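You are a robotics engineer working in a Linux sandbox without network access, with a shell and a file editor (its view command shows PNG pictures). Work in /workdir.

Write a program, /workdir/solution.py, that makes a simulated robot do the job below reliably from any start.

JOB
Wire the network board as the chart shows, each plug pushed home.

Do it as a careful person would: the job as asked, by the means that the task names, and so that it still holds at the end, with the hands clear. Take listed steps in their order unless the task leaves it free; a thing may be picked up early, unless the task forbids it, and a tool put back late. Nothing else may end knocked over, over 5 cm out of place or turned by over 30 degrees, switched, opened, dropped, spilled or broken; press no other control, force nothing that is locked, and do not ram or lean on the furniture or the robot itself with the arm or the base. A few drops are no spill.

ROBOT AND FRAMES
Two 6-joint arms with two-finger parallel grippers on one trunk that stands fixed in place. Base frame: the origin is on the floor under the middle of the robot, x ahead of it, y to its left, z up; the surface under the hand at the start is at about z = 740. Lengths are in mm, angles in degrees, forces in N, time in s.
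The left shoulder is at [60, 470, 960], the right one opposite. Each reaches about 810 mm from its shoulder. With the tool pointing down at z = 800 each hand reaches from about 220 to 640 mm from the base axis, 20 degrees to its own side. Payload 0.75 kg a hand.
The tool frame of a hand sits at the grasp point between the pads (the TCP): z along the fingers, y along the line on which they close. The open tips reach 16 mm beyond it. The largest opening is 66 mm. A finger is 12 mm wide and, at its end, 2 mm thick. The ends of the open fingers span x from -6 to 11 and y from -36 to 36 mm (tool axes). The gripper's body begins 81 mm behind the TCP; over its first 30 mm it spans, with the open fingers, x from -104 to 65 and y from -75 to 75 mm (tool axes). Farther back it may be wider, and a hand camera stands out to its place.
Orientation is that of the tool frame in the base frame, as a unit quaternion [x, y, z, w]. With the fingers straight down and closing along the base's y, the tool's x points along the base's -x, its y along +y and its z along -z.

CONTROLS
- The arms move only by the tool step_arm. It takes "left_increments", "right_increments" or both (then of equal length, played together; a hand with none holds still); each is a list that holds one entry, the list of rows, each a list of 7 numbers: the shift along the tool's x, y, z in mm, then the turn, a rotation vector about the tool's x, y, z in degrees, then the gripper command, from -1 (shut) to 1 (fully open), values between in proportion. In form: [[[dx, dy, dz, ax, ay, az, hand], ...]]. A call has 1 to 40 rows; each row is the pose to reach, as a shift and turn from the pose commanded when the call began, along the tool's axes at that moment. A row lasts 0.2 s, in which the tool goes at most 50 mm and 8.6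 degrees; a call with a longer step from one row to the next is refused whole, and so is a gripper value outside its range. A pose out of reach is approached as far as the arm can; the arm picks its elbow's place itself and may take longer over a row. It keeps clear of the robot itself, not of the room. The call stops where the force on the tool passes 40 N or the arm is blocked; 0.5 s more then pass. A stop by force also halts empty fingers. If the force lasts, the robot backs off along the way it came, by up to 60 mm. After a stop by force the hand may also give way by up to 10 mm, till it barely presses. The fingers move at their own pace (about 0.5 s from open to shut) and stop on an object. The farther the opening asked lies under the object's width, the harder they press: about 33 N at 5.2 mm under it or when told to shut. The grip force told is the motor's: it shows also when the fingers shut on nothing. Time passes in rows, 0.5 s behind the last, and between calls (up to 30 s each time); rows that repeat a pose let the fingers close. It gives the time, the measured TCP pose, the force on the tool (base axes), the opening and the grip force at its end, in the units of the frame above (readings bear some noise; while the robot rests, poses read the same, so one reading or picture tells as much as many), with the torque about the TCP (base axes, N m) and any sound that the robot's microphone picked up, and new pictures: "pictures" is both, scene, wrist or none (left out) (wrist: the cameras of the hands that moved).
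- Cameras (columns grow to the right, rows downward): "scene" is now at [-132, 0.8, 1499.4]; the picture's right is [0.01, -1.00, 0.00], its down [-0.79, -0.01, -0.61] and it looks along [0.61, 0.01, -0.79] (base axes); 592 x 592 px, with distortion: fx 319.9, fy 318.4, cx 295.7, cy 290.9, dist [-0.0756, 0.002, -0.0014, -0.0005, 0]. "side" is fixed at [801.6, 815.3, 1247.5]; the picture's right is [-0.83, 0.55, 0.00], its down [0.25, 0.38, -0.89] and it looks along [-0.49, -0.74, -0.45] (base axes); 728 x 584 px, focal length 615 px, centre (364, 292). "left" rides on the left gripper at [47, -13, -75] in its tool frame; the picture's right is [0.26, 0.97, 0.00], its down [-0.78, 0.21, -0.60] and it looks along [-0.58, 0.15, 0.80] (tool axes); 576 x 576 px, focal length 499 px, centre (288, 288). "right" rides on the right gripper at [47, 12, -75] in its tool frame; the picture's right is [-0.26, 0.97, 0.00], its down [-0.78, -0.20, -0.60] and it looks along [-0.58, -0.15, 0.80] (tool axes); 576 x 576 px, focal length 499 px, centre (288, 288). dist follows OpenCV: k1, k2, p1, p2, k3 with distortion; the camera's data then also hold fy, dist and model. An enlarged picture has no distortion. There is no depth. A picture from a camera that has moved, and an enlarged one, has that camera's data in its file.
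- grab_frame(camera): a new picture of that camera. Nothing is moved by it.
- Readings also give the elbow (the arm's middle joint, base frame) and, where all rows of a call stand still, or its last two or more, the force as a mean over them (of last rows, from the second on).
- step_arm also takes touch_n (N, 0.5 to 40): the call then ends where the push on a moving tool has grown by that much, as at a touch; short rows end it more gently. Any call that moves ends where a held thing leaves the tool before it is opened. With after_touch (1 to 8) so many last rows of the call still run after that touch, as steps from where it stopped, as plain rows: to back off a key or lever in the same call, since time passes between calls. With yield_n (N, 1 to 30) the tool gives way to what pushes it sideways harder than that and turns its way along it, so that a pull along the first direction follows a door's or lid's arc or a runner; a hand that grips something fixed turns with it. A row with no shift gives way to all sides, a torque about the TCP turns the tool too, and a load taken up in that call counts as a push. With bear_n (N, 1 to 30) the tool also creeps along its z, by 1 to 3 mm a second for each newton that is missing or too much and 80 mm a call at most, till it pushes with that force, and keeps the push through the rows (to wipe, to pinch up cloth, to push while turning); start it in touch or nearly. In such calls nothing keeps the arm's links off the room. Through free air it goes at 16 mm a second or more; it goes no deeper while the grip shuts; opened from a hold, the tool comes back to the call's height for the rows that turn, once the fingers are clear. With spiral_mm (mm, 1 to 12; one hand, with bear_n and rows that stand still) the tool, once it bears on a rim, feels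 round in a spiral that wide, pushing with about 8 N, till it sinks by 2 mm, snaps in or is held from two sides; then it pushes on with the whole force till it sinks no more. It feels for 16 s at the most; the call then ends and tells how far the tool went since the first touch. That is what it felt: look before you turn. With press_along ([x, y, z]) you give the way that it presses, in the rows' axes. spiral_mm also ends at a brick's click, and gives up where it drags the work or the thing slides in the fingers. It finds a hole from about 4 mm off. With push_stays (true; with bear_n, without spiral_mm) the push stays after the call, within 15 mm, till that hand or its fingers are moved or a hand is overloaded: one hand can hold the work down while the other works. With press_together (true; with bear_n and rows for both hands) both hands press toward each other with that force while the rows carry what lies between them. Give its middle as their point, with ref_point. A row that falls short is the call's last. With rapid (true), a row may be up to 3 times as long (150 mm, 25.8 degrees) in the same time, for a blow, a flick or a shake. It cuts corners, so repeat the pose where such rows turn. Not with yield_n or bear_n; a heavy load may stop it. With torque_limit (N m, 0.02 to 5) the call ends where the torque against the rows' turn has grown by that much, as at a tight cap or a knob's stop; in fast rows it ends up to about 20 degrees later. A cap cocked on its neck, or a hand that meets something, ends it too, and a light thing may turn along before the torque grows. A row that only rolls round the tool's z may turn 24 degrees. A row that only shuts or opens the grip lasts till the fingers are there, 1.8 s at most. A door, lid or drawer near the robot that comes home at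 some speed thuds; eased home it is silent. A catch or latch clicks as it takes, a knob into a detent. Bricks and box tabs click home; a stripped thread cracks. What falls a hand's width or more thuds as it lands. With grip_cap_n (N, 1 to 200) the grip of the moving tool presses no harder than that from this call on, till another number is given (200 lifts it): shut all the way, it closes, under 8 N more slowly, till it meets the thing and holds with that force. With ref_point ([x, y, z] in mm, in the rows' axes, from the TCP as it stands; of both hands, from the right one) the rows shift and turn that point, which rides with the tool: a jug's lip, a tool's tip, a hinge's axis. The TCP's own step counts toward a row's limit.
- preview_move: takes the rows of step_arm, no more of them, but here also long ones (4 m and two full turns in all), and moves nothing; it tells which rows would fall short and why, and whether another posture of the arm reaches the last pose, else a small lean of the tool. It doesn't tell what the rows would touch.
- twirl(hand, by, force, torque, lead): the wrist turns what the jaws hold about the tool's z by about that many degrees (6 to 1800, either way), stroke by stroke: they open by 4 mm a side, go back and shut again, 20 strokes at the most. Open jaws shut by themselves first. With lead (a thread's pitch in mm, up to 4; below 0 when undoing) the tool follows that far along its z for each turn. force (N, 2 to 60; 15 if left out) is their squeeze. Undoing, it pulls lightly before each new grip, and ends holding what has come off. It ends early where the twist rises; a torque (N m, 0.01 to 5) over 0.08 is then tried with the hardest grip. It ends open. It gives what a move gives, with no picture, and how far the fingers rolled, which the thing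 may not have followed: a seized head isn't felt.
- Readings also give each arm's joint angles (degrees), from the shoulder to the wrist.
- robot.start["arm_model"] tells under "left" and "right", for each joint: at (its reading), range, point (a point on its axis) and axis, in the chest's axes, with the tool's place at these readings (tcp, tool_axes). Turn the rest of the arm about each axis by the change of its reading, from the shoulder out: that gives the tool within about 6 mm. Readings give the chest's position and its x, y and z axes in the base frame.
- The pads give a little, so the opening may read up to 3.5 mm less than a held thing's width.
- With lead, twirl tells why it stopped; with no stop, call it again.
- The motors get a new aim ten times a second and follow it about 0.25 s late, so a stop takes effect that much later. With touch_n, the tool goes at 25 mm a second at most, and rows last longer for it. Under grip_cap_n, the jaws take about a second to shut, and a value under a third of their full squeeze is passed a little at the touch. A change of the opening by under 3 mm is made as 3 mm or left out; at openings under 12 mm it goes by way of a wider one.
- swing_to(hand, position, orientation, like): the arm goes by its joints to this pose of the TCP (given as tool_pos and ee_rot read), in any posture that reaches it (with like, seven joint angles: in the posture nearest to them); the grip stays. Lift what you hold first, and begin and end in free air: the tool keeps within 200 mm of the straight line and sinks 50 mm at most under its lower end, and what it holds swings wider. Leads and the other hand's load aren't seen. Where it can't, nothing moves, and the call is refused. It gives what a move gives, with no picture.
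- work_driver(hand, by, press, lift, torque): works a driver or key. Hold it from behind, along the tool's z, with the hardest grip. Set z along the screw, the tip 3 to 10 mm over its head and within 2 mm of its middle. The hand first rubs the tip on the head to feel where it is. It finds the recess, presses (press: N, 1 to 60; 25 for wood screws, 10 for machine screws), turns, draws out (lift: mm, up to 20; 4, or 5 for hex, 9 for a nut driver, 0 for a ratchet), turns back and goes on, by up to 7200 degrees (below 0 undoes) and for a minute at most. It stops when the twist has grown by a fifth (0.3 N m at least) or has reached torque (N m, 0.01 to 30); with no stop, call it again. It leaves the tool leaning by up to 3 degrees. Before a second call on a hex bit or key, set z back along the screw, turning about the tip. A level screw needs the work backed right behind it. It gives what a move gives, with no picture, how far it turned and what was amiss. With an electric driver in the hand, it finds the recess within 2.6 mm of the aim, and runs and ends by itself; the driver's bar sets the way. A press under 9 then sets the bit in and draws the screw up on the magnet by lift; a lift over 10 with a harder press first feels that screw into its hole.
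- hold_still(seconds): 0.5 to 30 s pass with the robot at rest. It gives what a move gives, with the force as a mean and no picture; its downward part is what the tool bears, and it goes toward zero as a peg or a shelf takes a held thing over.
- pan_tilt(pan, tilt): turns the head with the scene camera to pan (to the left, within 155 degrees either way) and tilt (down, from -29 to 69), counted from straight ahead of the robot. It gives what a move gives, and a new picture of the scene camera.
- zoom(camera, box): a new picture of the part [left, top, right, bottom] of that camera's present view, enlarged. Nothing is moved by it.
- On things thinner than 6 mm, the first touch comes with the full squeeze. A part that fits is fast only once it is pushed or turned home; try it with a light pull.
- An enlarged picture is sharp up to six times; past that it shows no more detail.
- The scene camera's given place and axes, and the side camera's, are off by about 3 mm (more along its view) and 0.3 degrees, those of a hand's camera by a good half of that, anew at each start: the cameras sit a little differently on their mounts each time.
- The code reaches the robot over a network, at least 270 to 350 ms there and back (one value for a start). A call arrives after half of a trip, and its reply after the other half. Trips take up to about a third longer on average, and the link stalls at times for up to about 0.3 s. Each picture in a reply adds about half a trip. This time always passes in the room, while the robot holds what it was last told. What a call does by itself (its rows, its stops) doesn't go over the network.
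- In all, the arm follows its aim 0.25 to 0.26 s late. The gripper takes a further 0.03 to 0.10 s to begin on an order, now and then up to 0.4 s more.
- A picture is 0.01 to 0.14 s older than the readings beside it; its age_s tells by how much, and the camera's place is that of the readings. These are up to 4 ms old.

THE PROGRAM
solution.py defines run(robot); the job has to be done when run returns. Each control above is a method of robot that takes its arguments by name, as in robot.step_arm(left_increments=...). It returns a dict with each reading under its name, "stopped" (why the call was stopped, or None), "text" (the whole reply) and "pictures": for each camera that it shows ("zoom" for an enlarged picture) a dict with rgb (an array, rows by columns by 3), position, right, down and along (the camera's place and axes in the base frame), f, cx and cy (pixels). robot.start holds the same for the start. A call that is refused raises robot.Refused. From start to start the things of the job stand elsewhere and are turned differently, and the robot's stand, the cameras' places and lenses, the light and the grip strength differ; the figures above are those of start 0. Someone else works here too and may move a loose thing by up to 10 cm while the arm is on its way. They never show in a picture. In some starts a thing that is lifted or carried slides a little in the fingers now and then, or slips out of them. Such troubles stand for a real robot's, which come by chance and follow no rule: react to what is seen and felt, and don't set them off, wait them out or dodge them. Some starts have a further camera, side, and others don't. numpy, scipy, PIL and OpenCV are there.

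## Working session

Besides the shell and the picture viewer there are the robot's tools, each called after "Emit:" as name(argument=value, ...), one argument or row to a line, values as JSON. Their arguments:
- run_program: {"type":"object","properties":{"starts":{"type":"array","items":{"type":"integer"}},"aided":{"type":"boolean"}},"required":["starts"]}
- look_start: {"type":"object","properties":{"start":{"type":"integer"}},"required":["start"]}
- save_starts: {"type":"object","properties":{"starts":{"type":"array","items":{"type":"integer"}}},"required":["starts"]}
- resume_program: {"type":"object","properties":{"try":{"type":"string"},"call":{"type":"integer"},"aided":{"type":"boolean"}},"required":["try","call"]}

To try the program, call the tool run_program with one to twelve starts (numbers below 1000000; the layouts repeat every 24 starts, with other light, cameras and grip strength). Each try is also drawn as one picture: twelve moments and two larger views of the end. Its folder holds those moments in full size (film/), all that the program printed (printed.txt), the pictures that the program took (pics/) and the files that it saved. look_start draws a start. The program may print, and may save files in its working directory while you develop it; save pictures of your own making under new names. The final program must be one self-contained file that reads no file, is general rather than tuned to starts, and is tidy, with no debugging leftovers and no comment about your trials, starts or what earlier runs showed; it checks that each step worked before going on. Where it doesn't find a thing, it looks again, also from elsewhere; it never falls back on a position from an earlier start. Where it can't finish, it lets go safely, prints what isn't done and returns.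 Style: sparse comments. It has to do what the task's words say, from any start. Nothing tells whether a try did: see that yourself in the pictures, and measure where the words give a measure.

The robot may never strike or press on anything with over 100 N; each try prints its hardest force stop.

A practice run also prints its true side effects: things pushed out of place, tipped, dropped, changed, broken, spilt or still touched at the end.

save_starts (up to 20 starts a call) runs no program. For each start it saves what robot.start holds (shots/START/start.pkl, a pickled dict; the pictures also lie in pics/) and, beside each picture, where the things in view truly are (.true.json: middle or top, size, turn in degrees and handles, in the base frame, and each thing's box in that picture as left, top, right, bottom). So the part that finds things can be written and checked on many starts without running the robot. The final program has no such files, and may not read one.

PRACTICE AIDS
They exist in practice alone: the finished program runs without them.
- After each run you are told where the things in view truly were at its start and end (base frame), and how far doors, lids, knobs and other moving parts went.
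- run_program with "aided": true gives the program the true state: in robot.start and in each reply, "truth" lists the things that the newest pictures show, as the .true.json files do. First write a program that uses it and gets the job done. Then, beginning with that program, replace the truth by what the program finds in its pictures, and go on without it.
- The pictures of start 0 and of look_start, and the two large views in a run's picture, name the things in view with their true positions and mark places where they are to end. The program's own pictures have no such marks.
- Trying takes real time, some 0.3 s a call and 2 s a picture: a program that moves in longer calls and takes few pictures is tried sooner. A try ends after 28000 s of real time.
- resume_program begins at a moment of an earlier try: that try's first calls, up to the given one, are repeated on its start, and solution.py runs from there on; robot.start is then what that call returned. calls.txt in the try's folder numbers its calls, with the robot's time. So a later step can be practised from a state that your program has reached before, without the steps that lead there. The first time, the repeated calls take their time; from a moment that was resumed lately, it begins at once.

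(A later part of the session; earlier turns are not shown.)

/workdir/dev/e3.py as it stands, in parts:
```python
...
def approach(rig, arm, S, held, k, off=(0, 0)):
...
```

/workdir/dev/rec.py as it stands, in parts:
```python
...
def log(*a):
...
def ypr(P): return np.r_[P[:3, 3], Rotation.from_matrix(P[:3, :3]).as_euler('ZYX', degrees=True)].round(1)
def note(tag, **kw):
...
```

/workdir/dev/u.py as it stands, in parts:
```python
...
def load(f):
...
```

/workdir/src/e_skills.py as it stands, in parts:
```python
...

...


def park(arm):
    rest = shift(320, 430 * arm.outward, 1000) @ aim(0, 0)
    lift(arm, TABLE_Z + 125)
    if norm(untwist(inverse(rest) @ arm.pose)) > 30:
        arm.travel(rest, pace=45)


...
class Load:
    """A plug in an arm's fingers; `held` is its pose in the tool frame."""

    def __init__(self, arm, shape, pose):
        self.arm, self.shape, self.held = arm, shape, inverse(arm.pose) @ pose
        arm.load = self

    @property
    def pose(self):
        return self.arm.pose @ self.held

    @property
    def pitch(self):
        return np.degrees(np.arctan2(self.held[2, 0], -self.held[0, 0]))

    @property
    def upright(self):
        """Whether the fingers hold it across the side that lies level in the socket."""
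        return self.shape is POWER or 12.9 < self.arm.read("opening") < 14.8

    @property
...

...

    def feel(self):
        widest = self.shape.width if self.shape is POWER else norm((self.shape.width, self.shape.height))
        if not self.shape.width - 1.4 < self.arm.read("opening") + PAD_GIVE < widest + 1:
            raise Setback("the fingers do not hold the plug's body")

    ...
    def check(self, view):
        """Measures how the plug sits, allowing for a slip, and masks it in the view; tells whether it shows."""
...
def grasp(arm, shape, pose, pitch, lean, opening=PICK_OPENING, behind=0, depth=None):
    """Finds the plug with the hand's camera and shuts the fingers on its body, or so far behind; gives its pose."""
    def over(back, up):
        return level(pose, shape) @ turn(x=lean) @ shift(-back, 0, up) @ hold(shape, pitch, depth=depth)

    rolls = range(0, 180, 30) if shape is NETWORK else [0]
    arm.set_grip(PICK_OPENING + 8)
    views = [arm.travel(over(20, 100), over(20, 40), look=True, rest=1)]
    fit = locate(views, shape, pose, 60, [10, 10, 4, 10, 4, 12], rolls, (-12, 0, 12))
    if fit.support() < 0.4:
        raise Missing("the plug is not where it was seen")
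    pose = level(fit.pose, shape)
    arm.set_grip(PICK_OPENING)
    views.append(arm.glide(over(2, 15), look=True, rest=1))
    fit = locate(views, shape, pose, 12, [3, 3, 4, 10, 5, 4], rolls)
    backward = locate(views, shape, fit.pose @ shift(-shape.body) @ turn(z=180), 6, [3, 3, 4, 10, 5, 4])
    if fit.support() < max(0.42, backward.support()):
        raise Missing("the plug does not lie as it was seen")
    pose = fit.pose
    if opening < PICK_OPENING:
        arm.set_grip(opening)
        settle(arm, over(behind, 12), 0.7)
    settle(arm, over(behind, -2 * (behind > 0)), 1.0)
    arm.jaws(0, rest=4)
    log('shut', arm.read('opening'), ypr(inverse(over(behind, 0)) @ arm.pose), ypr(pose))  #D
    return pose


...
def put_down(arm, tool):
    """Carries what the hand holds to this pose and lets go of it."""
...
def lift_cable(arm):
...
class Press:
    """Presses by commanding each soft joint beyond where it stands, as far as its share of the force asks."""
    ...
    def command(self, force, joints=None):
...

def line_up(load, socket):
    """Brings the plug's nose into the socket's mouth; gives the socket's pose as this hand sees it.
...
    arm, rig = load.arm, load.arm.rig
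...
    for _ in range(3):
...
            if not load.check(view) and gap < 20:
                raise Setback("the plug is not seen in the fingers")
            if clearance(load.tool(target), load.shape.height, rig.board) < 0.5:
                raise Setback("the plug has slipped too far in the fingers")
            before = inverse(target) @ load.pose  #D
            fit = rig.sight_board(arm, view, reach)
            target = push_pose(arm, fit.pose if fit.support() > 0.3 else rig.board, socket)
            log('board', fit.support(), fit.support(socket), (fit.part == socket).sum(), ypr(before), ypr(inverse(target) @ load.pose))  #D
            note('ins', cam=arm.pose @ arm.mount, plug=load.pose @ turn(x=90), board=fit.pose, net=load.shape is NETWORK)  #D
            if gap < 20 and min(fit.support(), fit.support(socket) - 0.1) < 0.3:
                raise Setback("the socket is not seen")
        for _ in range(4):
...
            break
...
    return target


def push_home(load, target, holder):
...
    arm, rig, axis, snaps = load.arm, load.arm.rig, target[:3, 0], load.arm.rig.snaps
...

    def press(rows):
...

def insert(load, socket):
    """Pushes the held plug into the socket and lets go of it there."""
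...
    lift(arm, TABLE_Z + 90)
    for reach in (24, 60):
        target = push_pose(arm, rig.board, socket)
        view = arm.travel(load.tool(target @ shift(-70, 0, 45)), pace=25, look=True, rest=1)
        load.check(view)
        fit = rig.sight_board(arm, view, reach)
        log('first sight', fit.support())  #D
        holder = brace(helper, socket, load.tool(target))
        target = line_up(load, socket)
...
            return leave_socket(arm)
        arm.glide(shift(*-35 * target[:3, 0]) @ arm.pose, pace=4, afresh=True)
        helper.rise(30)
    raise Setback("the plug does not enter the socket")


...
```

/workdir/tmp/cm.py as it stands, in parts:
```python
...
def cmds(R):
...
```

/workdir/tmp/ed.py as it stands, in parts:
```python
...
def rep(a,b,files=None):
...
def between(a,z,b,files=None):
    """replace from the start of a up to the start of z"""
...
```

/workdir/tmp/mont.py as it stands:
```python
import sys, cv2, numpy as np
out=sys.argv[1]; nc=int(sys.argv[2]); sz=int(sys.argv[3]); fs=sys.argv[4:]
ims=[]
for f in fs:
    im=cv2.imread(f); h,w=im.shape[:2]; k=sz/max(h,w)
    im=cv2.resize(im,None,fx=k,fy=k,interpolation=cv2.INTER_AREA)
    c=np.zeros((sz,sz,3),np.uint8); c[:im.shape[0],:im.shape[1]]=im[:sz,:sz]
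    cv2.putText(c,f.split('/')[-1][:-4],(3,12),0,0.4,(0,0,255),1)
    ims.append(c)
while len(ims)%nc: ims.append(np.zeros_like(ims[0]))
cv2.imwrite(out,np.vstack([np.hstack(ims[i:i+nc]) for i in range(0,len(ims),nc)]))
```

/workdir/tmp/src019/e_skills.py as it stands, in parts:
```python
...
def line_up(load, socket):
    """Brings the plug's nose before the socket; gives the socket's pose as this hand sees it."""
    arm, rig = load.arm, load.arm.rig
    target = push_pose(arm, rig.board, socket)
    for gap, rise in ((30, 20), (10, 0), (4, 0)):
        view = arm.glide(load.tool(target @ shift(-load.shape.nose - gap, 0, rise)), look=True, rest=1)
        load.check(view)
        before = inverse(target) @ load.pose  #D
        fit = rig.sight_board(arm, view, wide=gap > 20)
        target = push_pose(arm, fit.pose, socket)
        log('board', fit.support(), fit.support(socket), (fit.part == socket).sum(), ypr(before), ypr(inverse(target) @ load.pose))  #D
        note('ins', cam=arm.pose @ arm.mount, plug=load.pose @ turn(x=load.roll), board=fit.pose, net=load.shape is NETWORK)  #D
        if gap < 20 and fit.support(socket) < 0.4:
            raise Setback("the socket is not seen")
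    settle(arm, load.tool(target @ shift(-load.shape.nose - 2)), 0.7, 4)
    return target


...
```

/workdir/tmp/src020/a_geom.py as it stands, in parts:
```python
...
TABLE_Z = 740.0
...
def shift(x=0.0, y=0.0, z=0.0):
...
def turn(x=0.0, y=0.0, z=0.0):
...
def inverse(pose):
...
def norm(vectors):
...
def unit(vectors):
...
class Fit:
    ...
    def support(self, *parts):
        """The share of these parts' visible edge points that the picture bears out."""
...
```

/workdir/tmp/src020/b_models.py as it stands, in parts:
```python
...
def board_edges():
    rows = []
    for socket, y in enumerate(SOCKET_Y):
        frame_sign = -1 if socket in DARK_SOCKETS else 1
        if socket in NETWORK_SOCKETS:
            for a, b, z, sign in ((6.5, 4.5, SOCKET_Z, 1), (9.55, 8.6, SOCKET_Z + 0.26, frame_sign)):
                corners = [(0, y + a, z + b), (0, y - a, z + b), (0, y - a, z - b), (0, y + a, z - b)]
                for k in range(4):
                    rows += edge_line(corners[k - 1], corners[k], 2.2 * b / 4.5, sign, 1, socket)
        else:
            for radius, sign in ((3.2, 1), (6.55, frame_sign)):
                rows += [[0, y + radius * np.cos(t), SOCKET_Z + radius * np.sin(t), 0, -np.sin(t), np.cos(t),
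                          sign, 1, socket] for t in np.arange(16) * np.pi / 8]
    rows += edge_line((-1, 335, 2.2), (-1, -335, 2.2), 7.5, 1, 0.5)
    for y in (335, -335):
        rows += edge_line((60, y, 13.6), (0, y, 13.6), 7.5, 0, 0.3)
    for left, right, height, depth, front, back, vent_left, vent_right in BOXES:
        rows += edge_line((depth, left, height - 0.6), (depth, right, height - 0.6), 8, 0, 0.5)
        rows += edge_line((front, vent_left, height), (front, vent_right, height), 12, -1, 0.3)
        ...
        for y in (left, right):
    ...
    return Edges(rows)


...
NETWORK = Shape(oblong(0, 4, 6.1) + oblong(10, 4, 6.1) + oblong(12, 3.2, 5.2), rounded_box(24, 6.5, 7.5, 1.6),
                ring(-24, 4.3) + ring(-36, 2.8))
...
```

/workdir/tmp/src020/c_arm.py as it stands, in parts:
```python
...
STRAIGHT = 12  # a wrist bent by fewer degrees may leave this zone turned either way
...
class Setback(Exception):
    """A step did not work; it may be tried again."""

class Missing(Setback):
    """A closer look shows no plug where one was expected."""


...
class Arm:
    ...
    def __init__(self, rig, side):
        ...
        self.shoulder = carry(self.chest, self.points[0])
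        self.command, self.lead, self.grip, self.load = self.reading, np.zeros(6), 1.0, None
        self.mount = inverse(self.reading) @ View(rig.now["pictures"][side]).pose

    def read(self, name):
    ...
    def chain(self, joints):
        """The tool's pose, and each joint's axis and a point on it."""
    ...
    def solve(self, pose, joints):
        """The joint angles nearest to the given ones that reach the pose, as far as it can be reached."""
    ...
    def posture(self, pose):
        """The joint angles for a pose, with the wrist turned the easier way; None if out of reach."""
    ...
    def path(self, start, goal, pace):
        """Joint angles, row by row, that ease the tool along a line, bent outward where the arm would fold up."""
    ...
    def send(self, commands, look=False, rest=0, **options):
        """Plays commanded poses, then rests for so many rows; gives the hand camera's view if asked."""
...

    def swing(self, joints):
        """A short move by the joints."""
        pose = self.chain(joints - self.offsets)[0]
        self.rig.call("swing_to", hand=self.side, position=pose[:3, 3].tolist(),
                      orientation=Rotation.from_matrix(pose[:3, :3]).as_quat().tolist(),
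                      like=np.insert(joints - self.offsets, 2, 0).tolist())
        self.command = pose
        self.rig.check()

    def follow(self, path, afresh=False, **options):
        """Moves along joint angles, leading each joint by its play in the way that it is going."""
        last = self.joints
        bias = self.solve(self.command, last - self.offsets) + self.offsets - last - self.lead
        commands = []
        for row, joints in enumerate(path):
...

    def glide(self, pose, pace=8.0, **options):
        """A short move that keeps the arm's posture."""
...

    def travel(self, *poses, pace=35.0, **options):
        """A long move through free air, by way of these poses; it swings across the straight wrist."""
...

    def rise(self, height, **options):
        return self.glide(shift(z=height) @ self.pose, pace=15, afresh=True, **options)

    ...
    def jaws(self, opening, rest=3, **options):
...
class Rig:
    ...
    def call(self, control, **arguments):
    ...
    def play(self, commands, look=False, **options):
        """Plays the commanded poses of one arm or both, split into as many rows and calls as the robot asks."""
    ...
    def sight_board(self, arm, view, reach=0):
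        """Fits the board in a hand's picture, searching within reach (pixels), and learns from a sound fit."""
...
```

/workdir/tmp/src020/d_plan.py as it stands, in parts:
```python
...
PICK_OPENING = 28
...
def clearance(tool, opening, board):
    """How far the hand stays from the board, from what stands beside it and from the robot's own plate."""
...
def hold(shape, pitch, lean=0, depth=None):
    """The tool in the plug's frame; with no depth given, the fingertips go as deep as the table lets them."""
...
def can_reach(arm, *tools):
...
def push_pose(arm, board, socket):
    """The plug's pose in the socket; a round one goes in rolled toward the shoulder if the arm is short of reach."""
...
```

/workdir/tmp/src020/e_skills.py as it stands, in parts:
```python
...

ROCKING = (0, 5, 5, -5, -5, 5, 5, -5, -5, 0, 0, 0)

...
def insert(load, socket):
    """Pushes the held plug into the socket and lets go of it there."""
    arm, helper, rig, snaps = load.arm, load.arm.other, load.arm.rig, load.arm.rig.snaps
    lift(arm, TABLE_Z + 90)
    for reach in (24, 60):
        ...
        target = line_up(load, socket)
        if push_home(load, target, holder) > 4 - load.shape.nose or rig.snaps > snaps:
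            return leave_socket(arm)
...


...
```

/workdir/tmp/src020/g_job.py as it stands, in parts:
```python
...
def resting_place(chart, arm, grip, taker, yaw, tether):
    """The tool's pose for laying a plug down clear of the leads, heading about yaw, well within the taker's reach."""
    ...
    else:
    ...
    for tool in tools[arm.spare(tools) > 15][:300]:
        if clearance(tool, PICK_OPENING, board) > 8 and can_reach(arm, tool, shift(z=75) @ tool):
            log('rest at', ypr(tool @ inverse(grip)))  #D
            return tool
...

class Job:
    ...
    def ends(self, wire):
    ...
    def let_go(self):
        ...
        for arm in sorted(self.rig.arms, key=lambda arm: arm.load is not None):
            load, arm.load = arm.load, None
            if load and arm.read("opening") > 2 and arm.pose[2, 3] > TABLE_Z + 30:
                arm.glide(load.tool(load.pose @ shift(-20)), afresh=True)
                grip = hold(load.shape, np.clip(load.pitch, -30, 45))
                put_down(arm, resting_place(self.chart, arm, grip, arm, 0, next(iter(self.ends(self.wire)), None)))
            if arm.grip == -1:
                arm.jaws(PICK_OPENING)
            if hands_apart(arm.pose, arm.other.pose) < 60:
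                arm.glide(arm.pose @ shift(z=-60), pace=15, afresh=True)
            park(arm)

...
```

```bash
cd /workdir && cat tmp/ed.py; cat > tmp/p5.py <<'E'
from ed import *
rep('ROCKING = (0, 5, 5, -5, -5, 5, 5, -5, -5, 0, 0, 0)', 'WIGGLE = np.r_[np.sin(np.arange(1, 17) * np.pi / 4), 0, 0]')
between('def line_up(', 'def insert(', '''def line_up(load, socket):
    """Brings the plug's nose into the socket's mouth; gives the socket's pose as this hand sees it.
    The hand only ever advances, since each reversal of a joint costs accuracy."""
    arm, rig = load.arm, load.arm.rig
    target, looks = push_pose(arm, rig.board, socket), [(30, 20, 24), (11, 0, 24), (5, 0, 0)]
    for _ in range(3):
        for gap, rise, reach in looks:
            view = arm.glide(load.tool(target @ shift(-load.shape.nose - gap, 0, rise)), afresh=gap > 20, look=True, rest=1)
            if not load.check(view) and gap < 20:
                raise Setback("the plug is not seen in the fingers")
            if clearance(load.tool(target), load.shape.height, rig.board) < 0.5:
                raise Setback("the plug has slipped too far in the fingers")
            before = inverse(target) @ load.pose  #D
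            fit = rig.sight_board(arm, view, reach)
            target = push_pose(arm, fit.pose if fit.support() > 0.3 else rig.board, socket)
            log('board', fit.support(), fit.support(socket), (fit.part == socket).sum(), ypr(before), ypr(inverse(target) @ load.pose))  #D
            note('ins', cam=arm.pose @ arm.mount, plug=load.pose @ turn(x=90), board=fit.pose, net=load.shape is NETWORK)  #D
            if gap < 20 and min(fit.support(), fit.support(socket) - 0.1) < 0.3:
                raise Setback("the socket is not seen")
        for _ in range(4):
            arm.glide(load.tool(target @ shift(load.offset(target)[0] + 3)))
            log('creep', load.offset(target), arm.read('force'))  #D
        if norm(load.offset(target)[1:]) < 1.8:
            break
        looks[0] = (22, 0, 0)
    return target


def push_home(load, target, holder):
    """Pushes harder and harder, against the other hand's pull, and wiggles the plug till it snaps in.
    Tells whether the plug has entered the socket."""
    arm, rig, axis, snaps = load.arm, load.arm.rig, target[:3, 0], load.arm.rig.snaps
    pusher, trim, entered = Press(arm, target[:3, 3]), np.zeros(3), False

    def press(rows):
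        nose, commands = target @ shift(load.offset(target)[0] + 5), {arm: [], holder.arm: []}
        for push, sway in rows:
            tool = load.tool(nose @ turn(*np.multiply((4, 0, 2), sway * (push > 10))) @ shift(-5))
            force = axis * push + (trim + (0, 0, 3.5 * sway)) * min(1, push / 10)
            commands[arm].append(pusher.command(force, arm.solve(tool, pusher.joints)))
            commands[holder.arm].append(holder.command((0, 0, -26) - axis * 0.5 * push))
        rig.play(commands)

    try:
        holder.arm.send([holder.command((0, 0, -force)) for force in (6, 12, 18, 24)])
        for push in (4, 8, 12, 14, 16, 18, 20, 22, 24, 26, 28, 31, 34, 37):
            press([(push, sway) for sway in WIGGLE[8 * (push < 10):]])
            (depth, *aside), felt = load.offset(target), arm.read("force")
            log('push', push, ypr(inverse(target) @ load.pose), felt.round(), trim.round(), (holder.arm.pose - holder.arm.chain(holder.joints)[0])[:3, 3].round(1), holder.arm.read('force').round())  #D
            if push <= 18:
                entered = depth > 2 - load.shape.nose and norm(aside) < 2.2
                trim = np.clip(trim + 0.3 * (felt - axis * (felt @ axis)), -5, 5)
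            if rig.snaps > snaps or depth > 11 or (push >= 18 and not entered):
                break
        press([(push * share, 0) for share in (1, 1, 0.75, 0.5, 0.25, 0)])
        holder.arm.send([holder.command((0, 0, -force)) for force in (16, 8, 0)])
    except Setback as stop:
        print(f"the push was cut short: {stop}")
    rig.cover[12:, 12:] += np.diag([9, 9, 0.5])
    return entered or rig.snaps > snaps


''')
rep('''        if push_home(load, target, holder) > 4 - load.shape.nose or rig.snaps > snaps:''', '''        if push_home(load, target, holder):''')
rep('''    arm, helper, rig, snaps = load.arm, load.arm.other, load.arm.rig, load.arm.rig.snaps
''', '''    arm, helper, rig = load.arm, load.arm.other, load.arm.rig
''')
rep('''    def feel(self):''', '''    def offset(self, socket):
        return (inverse(socket) @ self.pose)[:3, 3]

    def feel(self):''')
E
PYTHONPATH=tmp python tmp/p5.py; grep -n "def insert" src/e_skills.py
tmp/rg 020_start49 490 512 . 150; python tmp/cm.py 020_start49 left 491 503
```

```text
import glob
def rep(a,b,files=None):
    hits=[p for p in (files or sorted(glob.glob('/workdir/src/*.py'))) if a in open(p).read()]
    assert len(hits)==1,(hits,a)
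    s=open(hits[0]).read(); assert s.count(a)==1,(s.count(a),a); open(hits[0],'w').write(s.replace(a,b))
def between(a,z,b,files=None):
    """replace from the start of a up to the start of z"""
    hits=[p for p in (files or sorted(glob.glob('/workdir/src/*.py'))) if a in open(p).read()]
    assert len(hits)==1,(hits,a)
    s=open(hits[0]).read(); assert s.count(a)==1,a; i=s.index(a); j=s.index(z,i+1) if z else len(s); open(hits[0],'w').write(s[:i]+b+s[j:])
332:def insert(load, socket):
[490] board seen [536.87 63.4 -2.07] 0.63 [543.93 62.33 -2.35]
[490] survey [1, 2, 3, 5, 7, 11] [] yel c-1 346,179,145 363,194,115 | bla c-4 328,-151,90 366,-149,90 | bla c-3 239,-107,95 279,-104,95
[490] ===== 9 pull 18.67 0 [358 205 115.] ['left', 30, 0, 'right']
[490] rest at [392 -105 747 -35 0 0.]
[491] locate [0.33, 0.14, 0.23, 0.4, 0.49, 0.21] [0.38, 0.59, 0.25] 91 [6 -0.6 -0.6 -0.9 0.2 109.8]
[492] locate [0.46, 0.29, 0.25, 0.46, 0.31, 0.28] [0.44, 0.56, 0.18] 211 [2.1 0 0.5 -0.3 -2.1 93.2]
[492] locate [0.39] [0.23, 0.64, 0.14] 241 [-0.5 0.8 -0.2 1.4 0.5 0.1]
[498] shut 4.1 [-0.6 0.1 -1.8 -0.2 0.2 0 ] [350.8 210.8 747.4 113.8 -2.1 93.2]
[499] cable 3.8
[512] board seen [490.97 -107.22 17.38] 0.73 [543.93 62.33 -2.35]
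[512] survey [1, 2, 3, 5, 7, 11] [] yel c9 304,-56,119 368,-88,20 | bla c-2 239,-107,95 276,-107,100 | bla c25 326,-152,95 362,-133,155
[512] ===== 4 plug in right -4.7 0 [298 -46 120.] [4, 'right', 30, 0, -1]
020_start49
491 step_ 40 read [373.2 178.8 802. ] cmd [368.9 177.2 798.5] F [ 0. -1.  2.] op 35.7 [ 47.9  48.8  69.8 -10.8  92.8 163.6]
492 step_ 8 read [362.9 198.7 776.1] cmd [363.2 198.1 781.7] F [ 2. -3. -2.] op 27.8 [ 47.3  47.   78.8 -11.2  84.5 163.7]
493 step_ 8 read [370.9 179.4 774.3] cmd [368.  174.6 775. ] F [-5.  5.  1.] op 12.8 [ 48.2  50.9  71.4 -11.   88.5 163.5]
494 step_ 1 read [371.9 177.5 774.3] cmd [369.1 172.8 776.7] F [-2.  2.  1.] op 12.8 [ 48.2  51.   71.1 -11.   88.2 163.4]
495 step_ 1 read [370.9 178.3 774.6] cmd [367.2 176.8 777.5] F [ 1. -2.  1.] op 12.8 [ 48.2  51.   71.2 -10.9  88.6 163.1]
496 step_ 5 read [371.6 178.7 766.4] cmd [370.5 176.7 761.8] F [-4.  4.  9.] op 13.0 [ 48.2  52.   71.  -11.1  87.8 163.1]
497 step_ 2 read [371.6 178.8 765.2] cmd [368.5 179.8 754.6] F [-1.  0. 13.] op 13.0 [ 48.2  52.   71.1 -11.   87.5 163.6]
498 step_ 4 read [371.3 178.2 764.6] cmd [368.5 179.8 754.6] F [ 0. -2. 14.] op 4.1 [ 48.2  52.   71.2 -10.9  87.2 163.7]
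499 step_ 4 read [370.2 184.4 784.5] cmd [372.  179.9 797.7] F [ 1. -2. -4.] op 3.8 [ 47.9  49.9  71.7 -11.2  90.4 163.5]
500 step_ 6 read [371.8 188.4 825.9] cmd [373.  184.1 838.2] F [ 2. -3. -4.] op 3.8 [ 47.5  45.8  71.  -11.5  95.8 162.8]
501 step_ 39 read [389.3 -45.2 760. ] cmd [358.9 -73.2 766. ] F [-2. 15.  8.] op 3.8 [ 63.4  54.2  66.1 -28.7  41.4  47.1]
502 step_ 14 read [375.8 -64.7 758.6] cmd [ 328.  -105.3  771.1] F [-1. 22.  6.] op 3.5 [ 64.9  55.1  64.9 -27.7  39.1  47.8]
503 step_ 6 read [355.7 -78.7 758.9] cmd [ 312.5 -114.3  781.1] F [5. 5. 1.] op 3.5 [ 67.   55.1  65.2 -28.2  38.   47.8]
```

```bash
cd /workdir && cat tmp/svs.py; python tmp/mont.py tmp/m.png 2 800 runs/020_start49/sv0490.jpg runs/020_start49/sv0512.jpg runs/020_start49/sv0803.jpg runs/020_start49/sv0841.jpg runs/020_start70/sv1064.jpg runs/020_start70/sv1084.jpg; python - <<'P'
import cv2,numpy as np
f=['49/sv0490','49/sv0512','49/sv0803','49/sv0841','70/sv1064','70/sv1084']
I=[cv2.resize(cv2.imread('runs/020_start%s.jpg'%x),None,fx=.75,fy=.75,interpolation=cv2.INTER_AREA) for x in f]
cv2.imwrite('tmp/m.png',np.vstack([np.hstack(I[i:i+2]) for i in (0,2,4)]))
P
```

```text
import sys,glob,cv2,numpy as np
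fs=sorted(glob.glob('runs/%s/sv*.jpg'%sys.argv[1])); a=int(sys.argv[2]) if len(sys.argv)>2 else 0; b=int(sys.argv[3]) if len(sys.argv)>3 else 9999; k=float(sys.argv[4]) if len(sys.argv)>4 else .53
ims=[]
for f in fs:
    if a<=int(f[-8:-4])<=b:
        im=cv2.resize(cv2.imread(f)[:400],None,fx=k,fy=k,interpolation=cv2.INTER_AREA); cv2.putText(im,f[-8:-4],(4,16),0,.55,(0,0,255),2); ims.append(im)
n=min(len(ims),int(1700/ims[0].shape[1])); ims+=[ims[0]*0]*(-len(ims)%n); cv2.imwrite('tmp/m.png',np.vstack([np.hstack(ims[i:i+n]) for i in range(0,len(ims),n)]))
```

View /workdir/tmp/m.png

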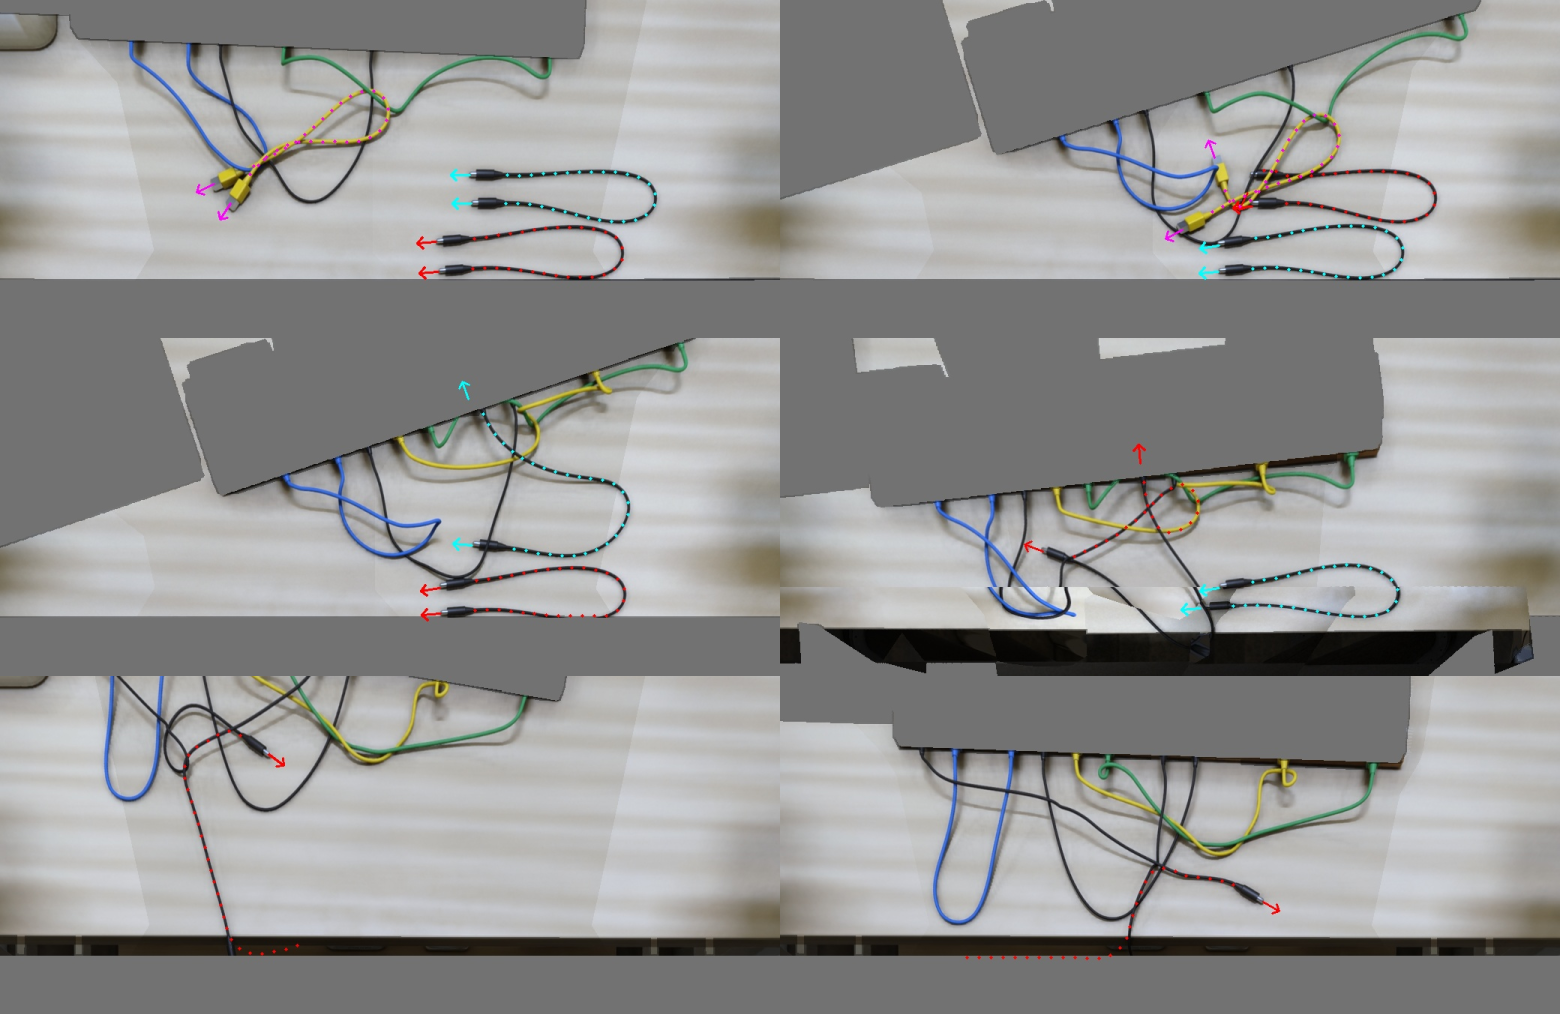

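```bash
cd /workdir; cat > tmp/r4.py <<'E'
import sys,re,glob
sys.path.insert(0,'tmp')
from cm import *
rows=[];names=[]
for R in sorted(glob.glob('runs/%s_*'%sys.argv[1])):
    C=cmds(R)
    for n,(name,kw,r,c) in C.items():
        ss=[s for s in c if s+'_increments' in kw]
        if len(ss)!=1 or r.get('stopped'): continue
        s=ss[0]; inc=np.array(kw[s+'_increments'][0])
        if inc[-1,6]>-1 or r[s+'_opening']<1.5 or norm(inc[-1,:3])<45: continue
        p=tool(r,s)[:3,3]; rad=unit((p-(60,470*(1 if s=='left' else -1),0))*(1,1,0)); F=np.array(r[s+'_force'])
        rows.append([F@rad,np.cross(rad,F)[2],F[2],norm((c[s][:3,3]-p)[:2]),r[s+'_opening']]); names.append(f'{R[-2:]}:{n}{s[0]}')
rows=np.array(rows); print(len(rows),np.percentile(abs(rows),[50,90,97],axis=0))
for n,r in zip(names,rows):
    if abs(r[0])>9.5 or abs(r[1])>4.5 or abs(r[2])>9: print(n,r.round(1))
E
python tmp/r4.py 020; python tmp/svs.py 020_start70 760 1070 .5
```

```text
322 [[ 2.16  0.66  2.5   3.93 11.9 ]
 [ 7.23  1.63  4.3   6.46 14.1 ]
 [ 8.99  2.17  4.8   8.48 18.2 ]]
49:501l [-13.5   6.3   7.6  41.3   3.8]
49:813r [-18.5  -7.2  14.   54.9  10.1]
49:814r [-20.  -13.7  16.9   0.    9.3]
70:359l [-12.4   0.7   1.5   9.3  17.9]
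70:438r [10.8 -1.2 -3.5  6.  14. ]
70:1073l [-12.5   2.7   6.6  22.1   9.8]
70:1151r [17.  12.1 -3.8 35.5  9.8]
70:1154r [ 5.3 10.   0.  24.7  9.8]
70:1161r [ 7.4  5.9  2.4 11.1  9.8]
72:205r [10.9  1.  -3.5  6.8 13.9]
72:587r [11.1 -1.8 -4.2  6.  11.8]
```

View /workdir/tmp/m.png

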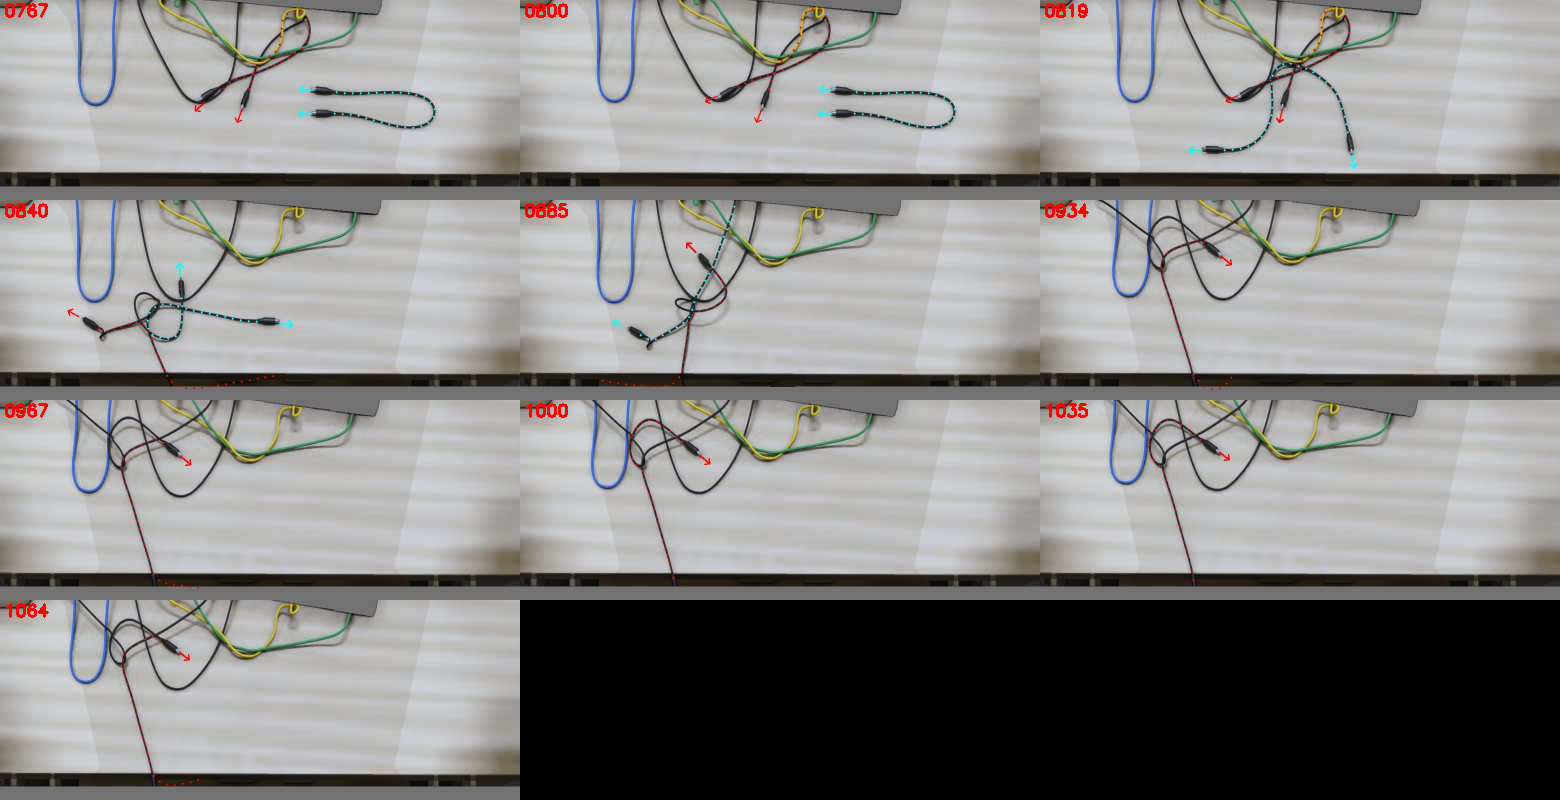

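```bash
cd /workdir; for r in 49 55 70 85; do tmp/lg 020_start$r 'refused' 330; done; tmp/rg 020_start77 400 475 'board 0|first|SETB|shut|cable|====' 130; python dev/show.py k=.65 020_start77 411 412 442 443
```

```text
[921 2696s] SETBACK swing_to was refused: it found no way there; nothing moved
[335 1008s] SETBACK swing_to was refused: it found no way there; nothing moved
[382 1154s] SETBACK swing_to was refused: it found no way there; nothing moved
[1199 3501s] SETBACK swing_to was refused: it found no way there; nothing moved
[1203 3509s] SETBACK swing_to was refused: it found no way there; nothing moved
[728 2122s] SETBACK swing_to was refused: it found no way there; nothing moved
[406] first sight 0.55
[409] board 0.6 0 0 [-40.7 1.3 24.5 -0.3 -0.1 0.5] [-40.2 0.9 24.7 -0.2 -0.2 0.4]
[410] board 0.44 1 18 [-22.2 -0.2 -0.3 0.1 0.2 0.1] [-22.2 0.3 -0.6 0 0.3 0.1]
[411] board 0.24 0.8 15 [-15.5 -0.5 0.3 0.2 0.2 0.1] [-15.6 -1 0.6 0.2 0.2 0.1]
[411] SETBACK the socket is not seen
[428] ===== 9 plug in right -8 1 [425 -177 5.] [9, 'right', 30, 0, 1]
[433] shut 13.9 [-1.4 0 0.4 0.4 0.1 -0.4] [424.6 -175.4 747 7.7 -1.8 86.1]
[436] first sight 0.53
[439] board 0.61 0 0 [-41.6 -1.9 22 -0.1 -0.4 0.3] [-41.9 -1.9 22.1 -0.2 -0.4 0.3]
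[440] board 0.33 0.95 19 [-21.9 -0.2 -0.1 -0.3 0.3 -0.1] [-21.8 0.5 -0.3 -0.3 0.4 -0.1]
[441] board 0.28 0.93 14 [-15.7 0.1 -0.7 0.2 -0.3 0 ] [-15.8 -0.6 -0.5 0.2 -0.3 0 ]
[441] SETBACK the socket is not seen
[458] ===== 9 pull -0.94 0 [297 -31 0.] ['left', 0, 0, 'right']
[465] shut 0 [4 -6.3 -11.7 0.6 0.1 0.8] [291.8 -30.3 747.7 -0.3 -0.8 88.2]
[466] cable 0.0
[466] SETBACK the fingers missed the cable
[474] ===== 9 plug in right -7.5 2 [280 -36 0.] [9, 'right', 10, 0, 1]
```

```bash
cd /workdir && python dev/show.py k=.55 020_start77 410 411 441 459 460; python tmp/cm.py 020_start77 left 459 466 020_start55 left 331 337 020_start55 left 379 384 020_start85 left 725 730; python - <<'P'
import sys; sys.path.insert(0,'tmp')
import re
for r,n in (('55',335),('55',382),('85',728)):
    print([l.strip() for l in open(f'runs/020_start{r}/calls.txt')][n-3:n+1])
P
```

```text
020_start77
459 step_ 29 read [266.9 -34.5 798.5] cmd [262.3 -34.2 792.4] F [ 1. -1.  1.] op 36.0 [68.  48.3 64.6 -0.8 65.6 67.1]
460 step_ 7 read [283.  -34.5 773.4] cmd [283.3 -36.4 770.1] F [-4.  8.  2.] op 28.1 [66.  52.1 62.5  0.6 63.9 65.4]
461 step_ 8 read [267.6 -34.8 771.1] cmd [253.9 -38.9 774. ] F [ 5. -7.  1.] op 13.0 [67.6 50.8 65.4  0.1 61.9 66.9]
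462 step_ 4 read [260.  -35.1 771.1] cmd [243.8 -39.4 773.6] F [ 6. -7.  2.] op 13.0 [68.3 50.2 66.6  0.3 61.1 67.2]
463 step_ 1 read [251.2 -36.  770.9] cmd [241.7 -39.1 766.6] F [-2.  8.  4.] op 13.0 [69.1 50.4 66.4  0.8 62.1 67.2]
464 step_ 6 read [252.2 -39.6 770.3] cmd [254.4 -37.  752.3] F [-6. 11. 18.] op 14.2 [69.  50.6 66.   0.9 61.4 66.9]
465 step_ 4 read [254.  -41.6 770.5] cmd [254.4 -37.  752.3] F [-5. 10. 16.] op 0.0 [69.  50.8 65.5  0.9 61.4 66.9]
466 step_ 4 read [255.8 -37.1 792.7] cmd [257.7 -43.  806.8] F [ 0. -1. -3.] op 0.0 [68.9 48.5 65.5  0.  64.5 67.2]
020_start55
331 step_ 0 read [483.   26.  776.3] cmd [485.   28.6 773.2] F [-3.  5.  2.] op 13.8 [ 55.2  55.9  60.9 -37.3  51.   77.4]
332 step_ 5 read [462.9  25.  770.6] cmd [461.3  23.3 780.1] F [ 6. -8.  0.] op 13.8 [ 57.   54.4  65.1 -38.5  49.9  80.2]
333 step_ 6 read [461.4  24.8 818.1] cmd [462.2  21.3 833.2] F [-1. -0. -1.] op 13.8 [ 57.   49.6  64.5 -35.4  54.7  75.6]
334 step_ 38 read [330.5 307.4 817. ] cmd [325.8 312.4 812.7] F [-1. -2.  1.] op 13.8 [ 35.1   4.  144.1 -34.5  11.5  75.6]
336 step_ 3 read [330.7 307.9 816.9] cmd [325.8 312.4 812.7] F [-1.  1.  2.] op 27.8 [ 35.1   4.1 144.1 -35.2  11.5  76.2]
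337 step_ 7 read [328.7 305.1 862.2] cmd [331.8 305.8 867.3] F [-0. -1. -3.] op 27.8 [ 34.7  -5.2 142.  -14.3  20.9  54.6]
020_start55
379 step_ 4 read [378.9 126.3 786. ] cmd [378.  128.4 790. ] F [ 2. -4. -4.] op 6.0 [ 55.5  29.9 110.3 -49.9  26.3  84.7]
380 step_ 5 read [377.2 126.4 824.7] cmd [379.9 124.  833.3] F [-1.  0. -5.] op 6.0 [ 55.4  24.2 110.1 -41.   30.   74.7]
381 step_ 17 read [308.9 333.4 835.2] cmd [307.3 336.3 834.2] F [-2.  0. -0.] op 6.0 [ 36.8  -5.1 153.8 -75.2  11.9  94.7]
383 step_ 3 read [309.  333.9 834.7] cmd [307.3 336.3 834.2] F [-2. -0.  0.] op 27.8 [ 36.4  -5.  153.8 -74.4  11.5  94. ]
384 step_ 11 read [307.5 332.  862.3] cmd [309.2 332.6 867.1] F [ 1. -0. -1.] op 27.8 [ 35.8 -12.1 152.3 -40.7  14.7  59.1]
020_start85
725 step_ 8 read [508.1 206.8 799. ] cmd [512.2 205.4 813.8] F [ 0. -1. -4.] op 12.0 [ 35.1  32.9 100.5 -32.4  23.5  52.9]
726 step_ 4 read [507.9 209.4 821.5] cmd [511.2 206.5 835.9] F [ 1.  0. -4.] op 12.0 [ 35.1  30.1  99.8 -28.8  27.4  48.7]
727 step_ 22 read [388.2 274.8 822.9] cmd [386.  275.2 819.6] F [-0. -1.  0.] op 12.0 [ 33.5  11.  132.7 -28.5  11.3  51.5]
729 step_ 4 read [369.2 280.5 822.6] cmd [366.6 276.9 826. ] F [ 4. -2. -2.] op 12.0 [ 34.8   8.7 136.5 -33.9  10.9  57.8]
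730 swing 0 read [368.4 282.  821.1] cmd [369.8 280.  823. ] F [-0.  0.  2.] op 12.0 [ 34.8   8.9 136.5 -34.4  11.1  58.6]
['333 999.2 s step_arm', '334 1008.0 s step_arm', '335 1009.9 s step_arm', '336 1012.2 s step_arm']
['380 1153.7 s step_arm', '381 1155.7 s step_arm', '382 1158.7 s step_arm', '383 1163.8 s step_arm']
['726 2116.6 s step_arm', '727 2121.9 s step_arm', '728 2123.8 s step_arm', '729 2124.9 s swing_to']
```

View /workdir/tmp/m.png

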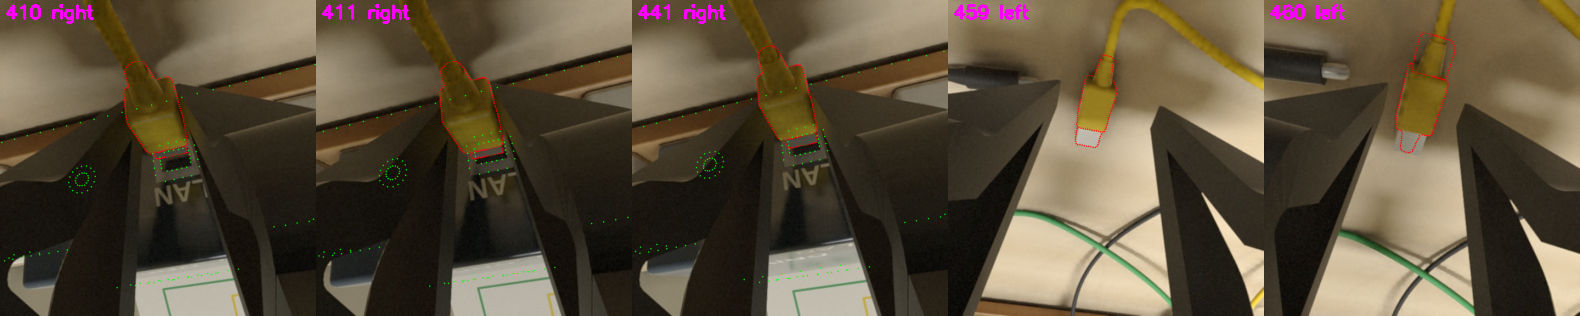

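```bash
cd /workdir && cat > tmp/p6.py <<'E'
from ed import *
rep('''class Missing(Setback):''', '''class Snag(Setback):
    """A lead that is being carried has caught on something."""


class Missing(Setback):''')
between('    def swing(self', '    def follow(self', '''    def swing(self, joints):
        """A short move by the joints; tells whether the robot found a way."""
        pose = self.chain(joints - self.offsets)[0]
        try:
            self.rig.call("swing_to", hand=self.side, position=pose[:3, 3].tolist(),
                          orientation=Rotation.from_matrix(pose[:3, :3]).as_quat().tolist(),
                          like=np.insert(joints - self.offsets, 2, 0).tolist())
        except Setback:
            return False
        self.command = pose
        self.rig.check()
        return True

''')
rep('''    def glide(self, pose''', '''    def haul(self, path, **options):
        """Follows a long path; with a lead in the fingers it goes piece by piece and stops if the hand is held back."""
        first = 0
        for row, joints in enumerate(path[:-1] if self.holding else []):
            if norm((self.chain(joints)[0] - self.pose)[:3, 3]) > 35:
                self.follow(path[first:row + 1], afresh=True)
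                first = row + 1
                if norm((self.command - self.reading)[:2, 3]) > 16:
                    log('snag', (self.command - self.reading)[:3, 3], self.read('force'))  #D
                    self.load = None
                    self.follow(path[row::-1][:5], afresh=True)
                    raise Snag("the lead has caught on something")
        return self.follow(path[first:], afresh=True, **options)

    def glide(self, pose''')
between('''        rows = []
        for last, joints in zip(path, path[1:]):''', '    def rise(self', '''        rows, across = [], []
        for last, joints in zip(path, path[1:]):
            (across if abs(last[4]) < STRAIGHT else rows).append(joints)
            if across and (abs(joints[4]) >= STRAIGHT or joints is path[-1]):
                self.haul(rows)
                rows, across = [] if self.swing(joints) else across, []
        return self.haul(rows, **options)

''')
rep('''self.command, self.lead, self.grip, self.load = self.reading, np.zeros(6), 1.0, None''',
    '''self.command, self.lead, self.grip = self.reading, np.zeros(6), 1.0
        self.load = self.taken_at = None''')
rep('''    @property
    def other(self):''', '''    @property
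    def holding(self):
        return self.grip == -1 and 1 < self.read("opening") < 21

    @property
    def other(self):''')
rep('''            target = push_pose(arm, fit.pose if fit.support() > 0.3 else rig.board, socket)''',
    '''            target = push_pose(arm, fit.pose if max(fit.support(), fit.support(socket)) > 0.35 else rig.board, socket)''')
rep('''            if gap < 20 and min(fit.support(), fit.support(socket) - 0.1) < 0.3:''', '''            if gap < 20 and fit.support(socket) < 0.4:''')
rep('''    arm.jaws(0, rest=4)
    log('shut',''', '''    arm.jaws(0, rest=4)
    arm.taken_at = None if depth else arm.pose
    log('shut',''')
rep('''    arm.jaws(0, rest=4)
    lift_cable(arm)''', '''    arm.jaws(0, rest=4)
    arm.taken_at = arm.pose
    lift_cable(arm)''')
rep('''    views = [arm.travel(over(20, 100), over(20, 40), look=True, rest=1)]''',
    '''    approach = [over(20, up) for up in (100, 70) if can_reach(arm, over(20, up))]
    views = [arm.travel(*approach[:1], over(20, 40), look=True, rest=1)]''')
between('''            load, arm.load = arm.load, None
            if load and''', '''            if arm.grip == -1:''', '''            load, arm.load = arm.load, None
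            if arm.holding and arm.pose[2, 3] > TABLE_Z + 30 and (load or arm.taken_at is not None):
                if load:
                    arm.glide(load.tool(load.pose @ shift(-20)), afresh=True)
                    grip = hold(load.shape, np.clip(load.pitch, -30, 45))
                    tool = resting_place(self.chart, arm, grip, arm, 0, next(iter(self.ends(self.wire)), None))
                else:
                    tool, arm.taken_at = shift(z=3) @ arm.taken_at, None
                put_down(arm, tool)
''')
rep('''        if clearance(tool, PICK_OPENING, board) > 8 and can_reach(arm, tool, shift(z=75) @ tool):
            log(''', '''        if (clearance(tool, PICK_OPENING, board) > 8 and can_reach(arm, tool, shift(z=75) @ tool)
                and abs(arm.posture(tool)[4]) > STRAIGHT + 3):
            log(''')
rep('''            park(arm)

    def moves''', '''            arm.taken_at = None
            park(arm)

    def moves''')
E
PYTHONPATH=tmp python tmp/p6.py; grep -n "def support" -A8 src/a_geom.py
python - <<'P'
import cv2,numpy as np
f=['60/sv0017','60/sv0100','60/sv0119','60/sv0180','60/sv0292','60/sv0343','85/sv0826','85/sv0941','85/sv0994']
I=[cv2.resize(cv2.imread('runs/020_start%s.jpg'%x)[:420],None,fx=.53,fy=.53,interpolation=cv2.INTER_AREA) for x in f]
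cv2.imwrite('tmp/m.png',np.vstack([np.hstack(I[i:i+3]) for i in (0,3,6)]))
P
```

```text
182:    def support(self, *parts):
183-        """The share of these parts' visible edge points that the picture bears out."""
184-        chosen = np.isin(self.part, parts) if parts else np.ones(len(self.hit), bool)
185-        return self.hit[chosen].sum() / max(chosen.sum(), 1)
186-
187-
188-def gradients(view, blur):
189-    """Unit-like gradient of brightness, and the structure tensor of colour for edges of either sign."""
190-    colour = np.log(cv2.GaussianBlur(view.rgb, (0, 0), blur) + 15)
```

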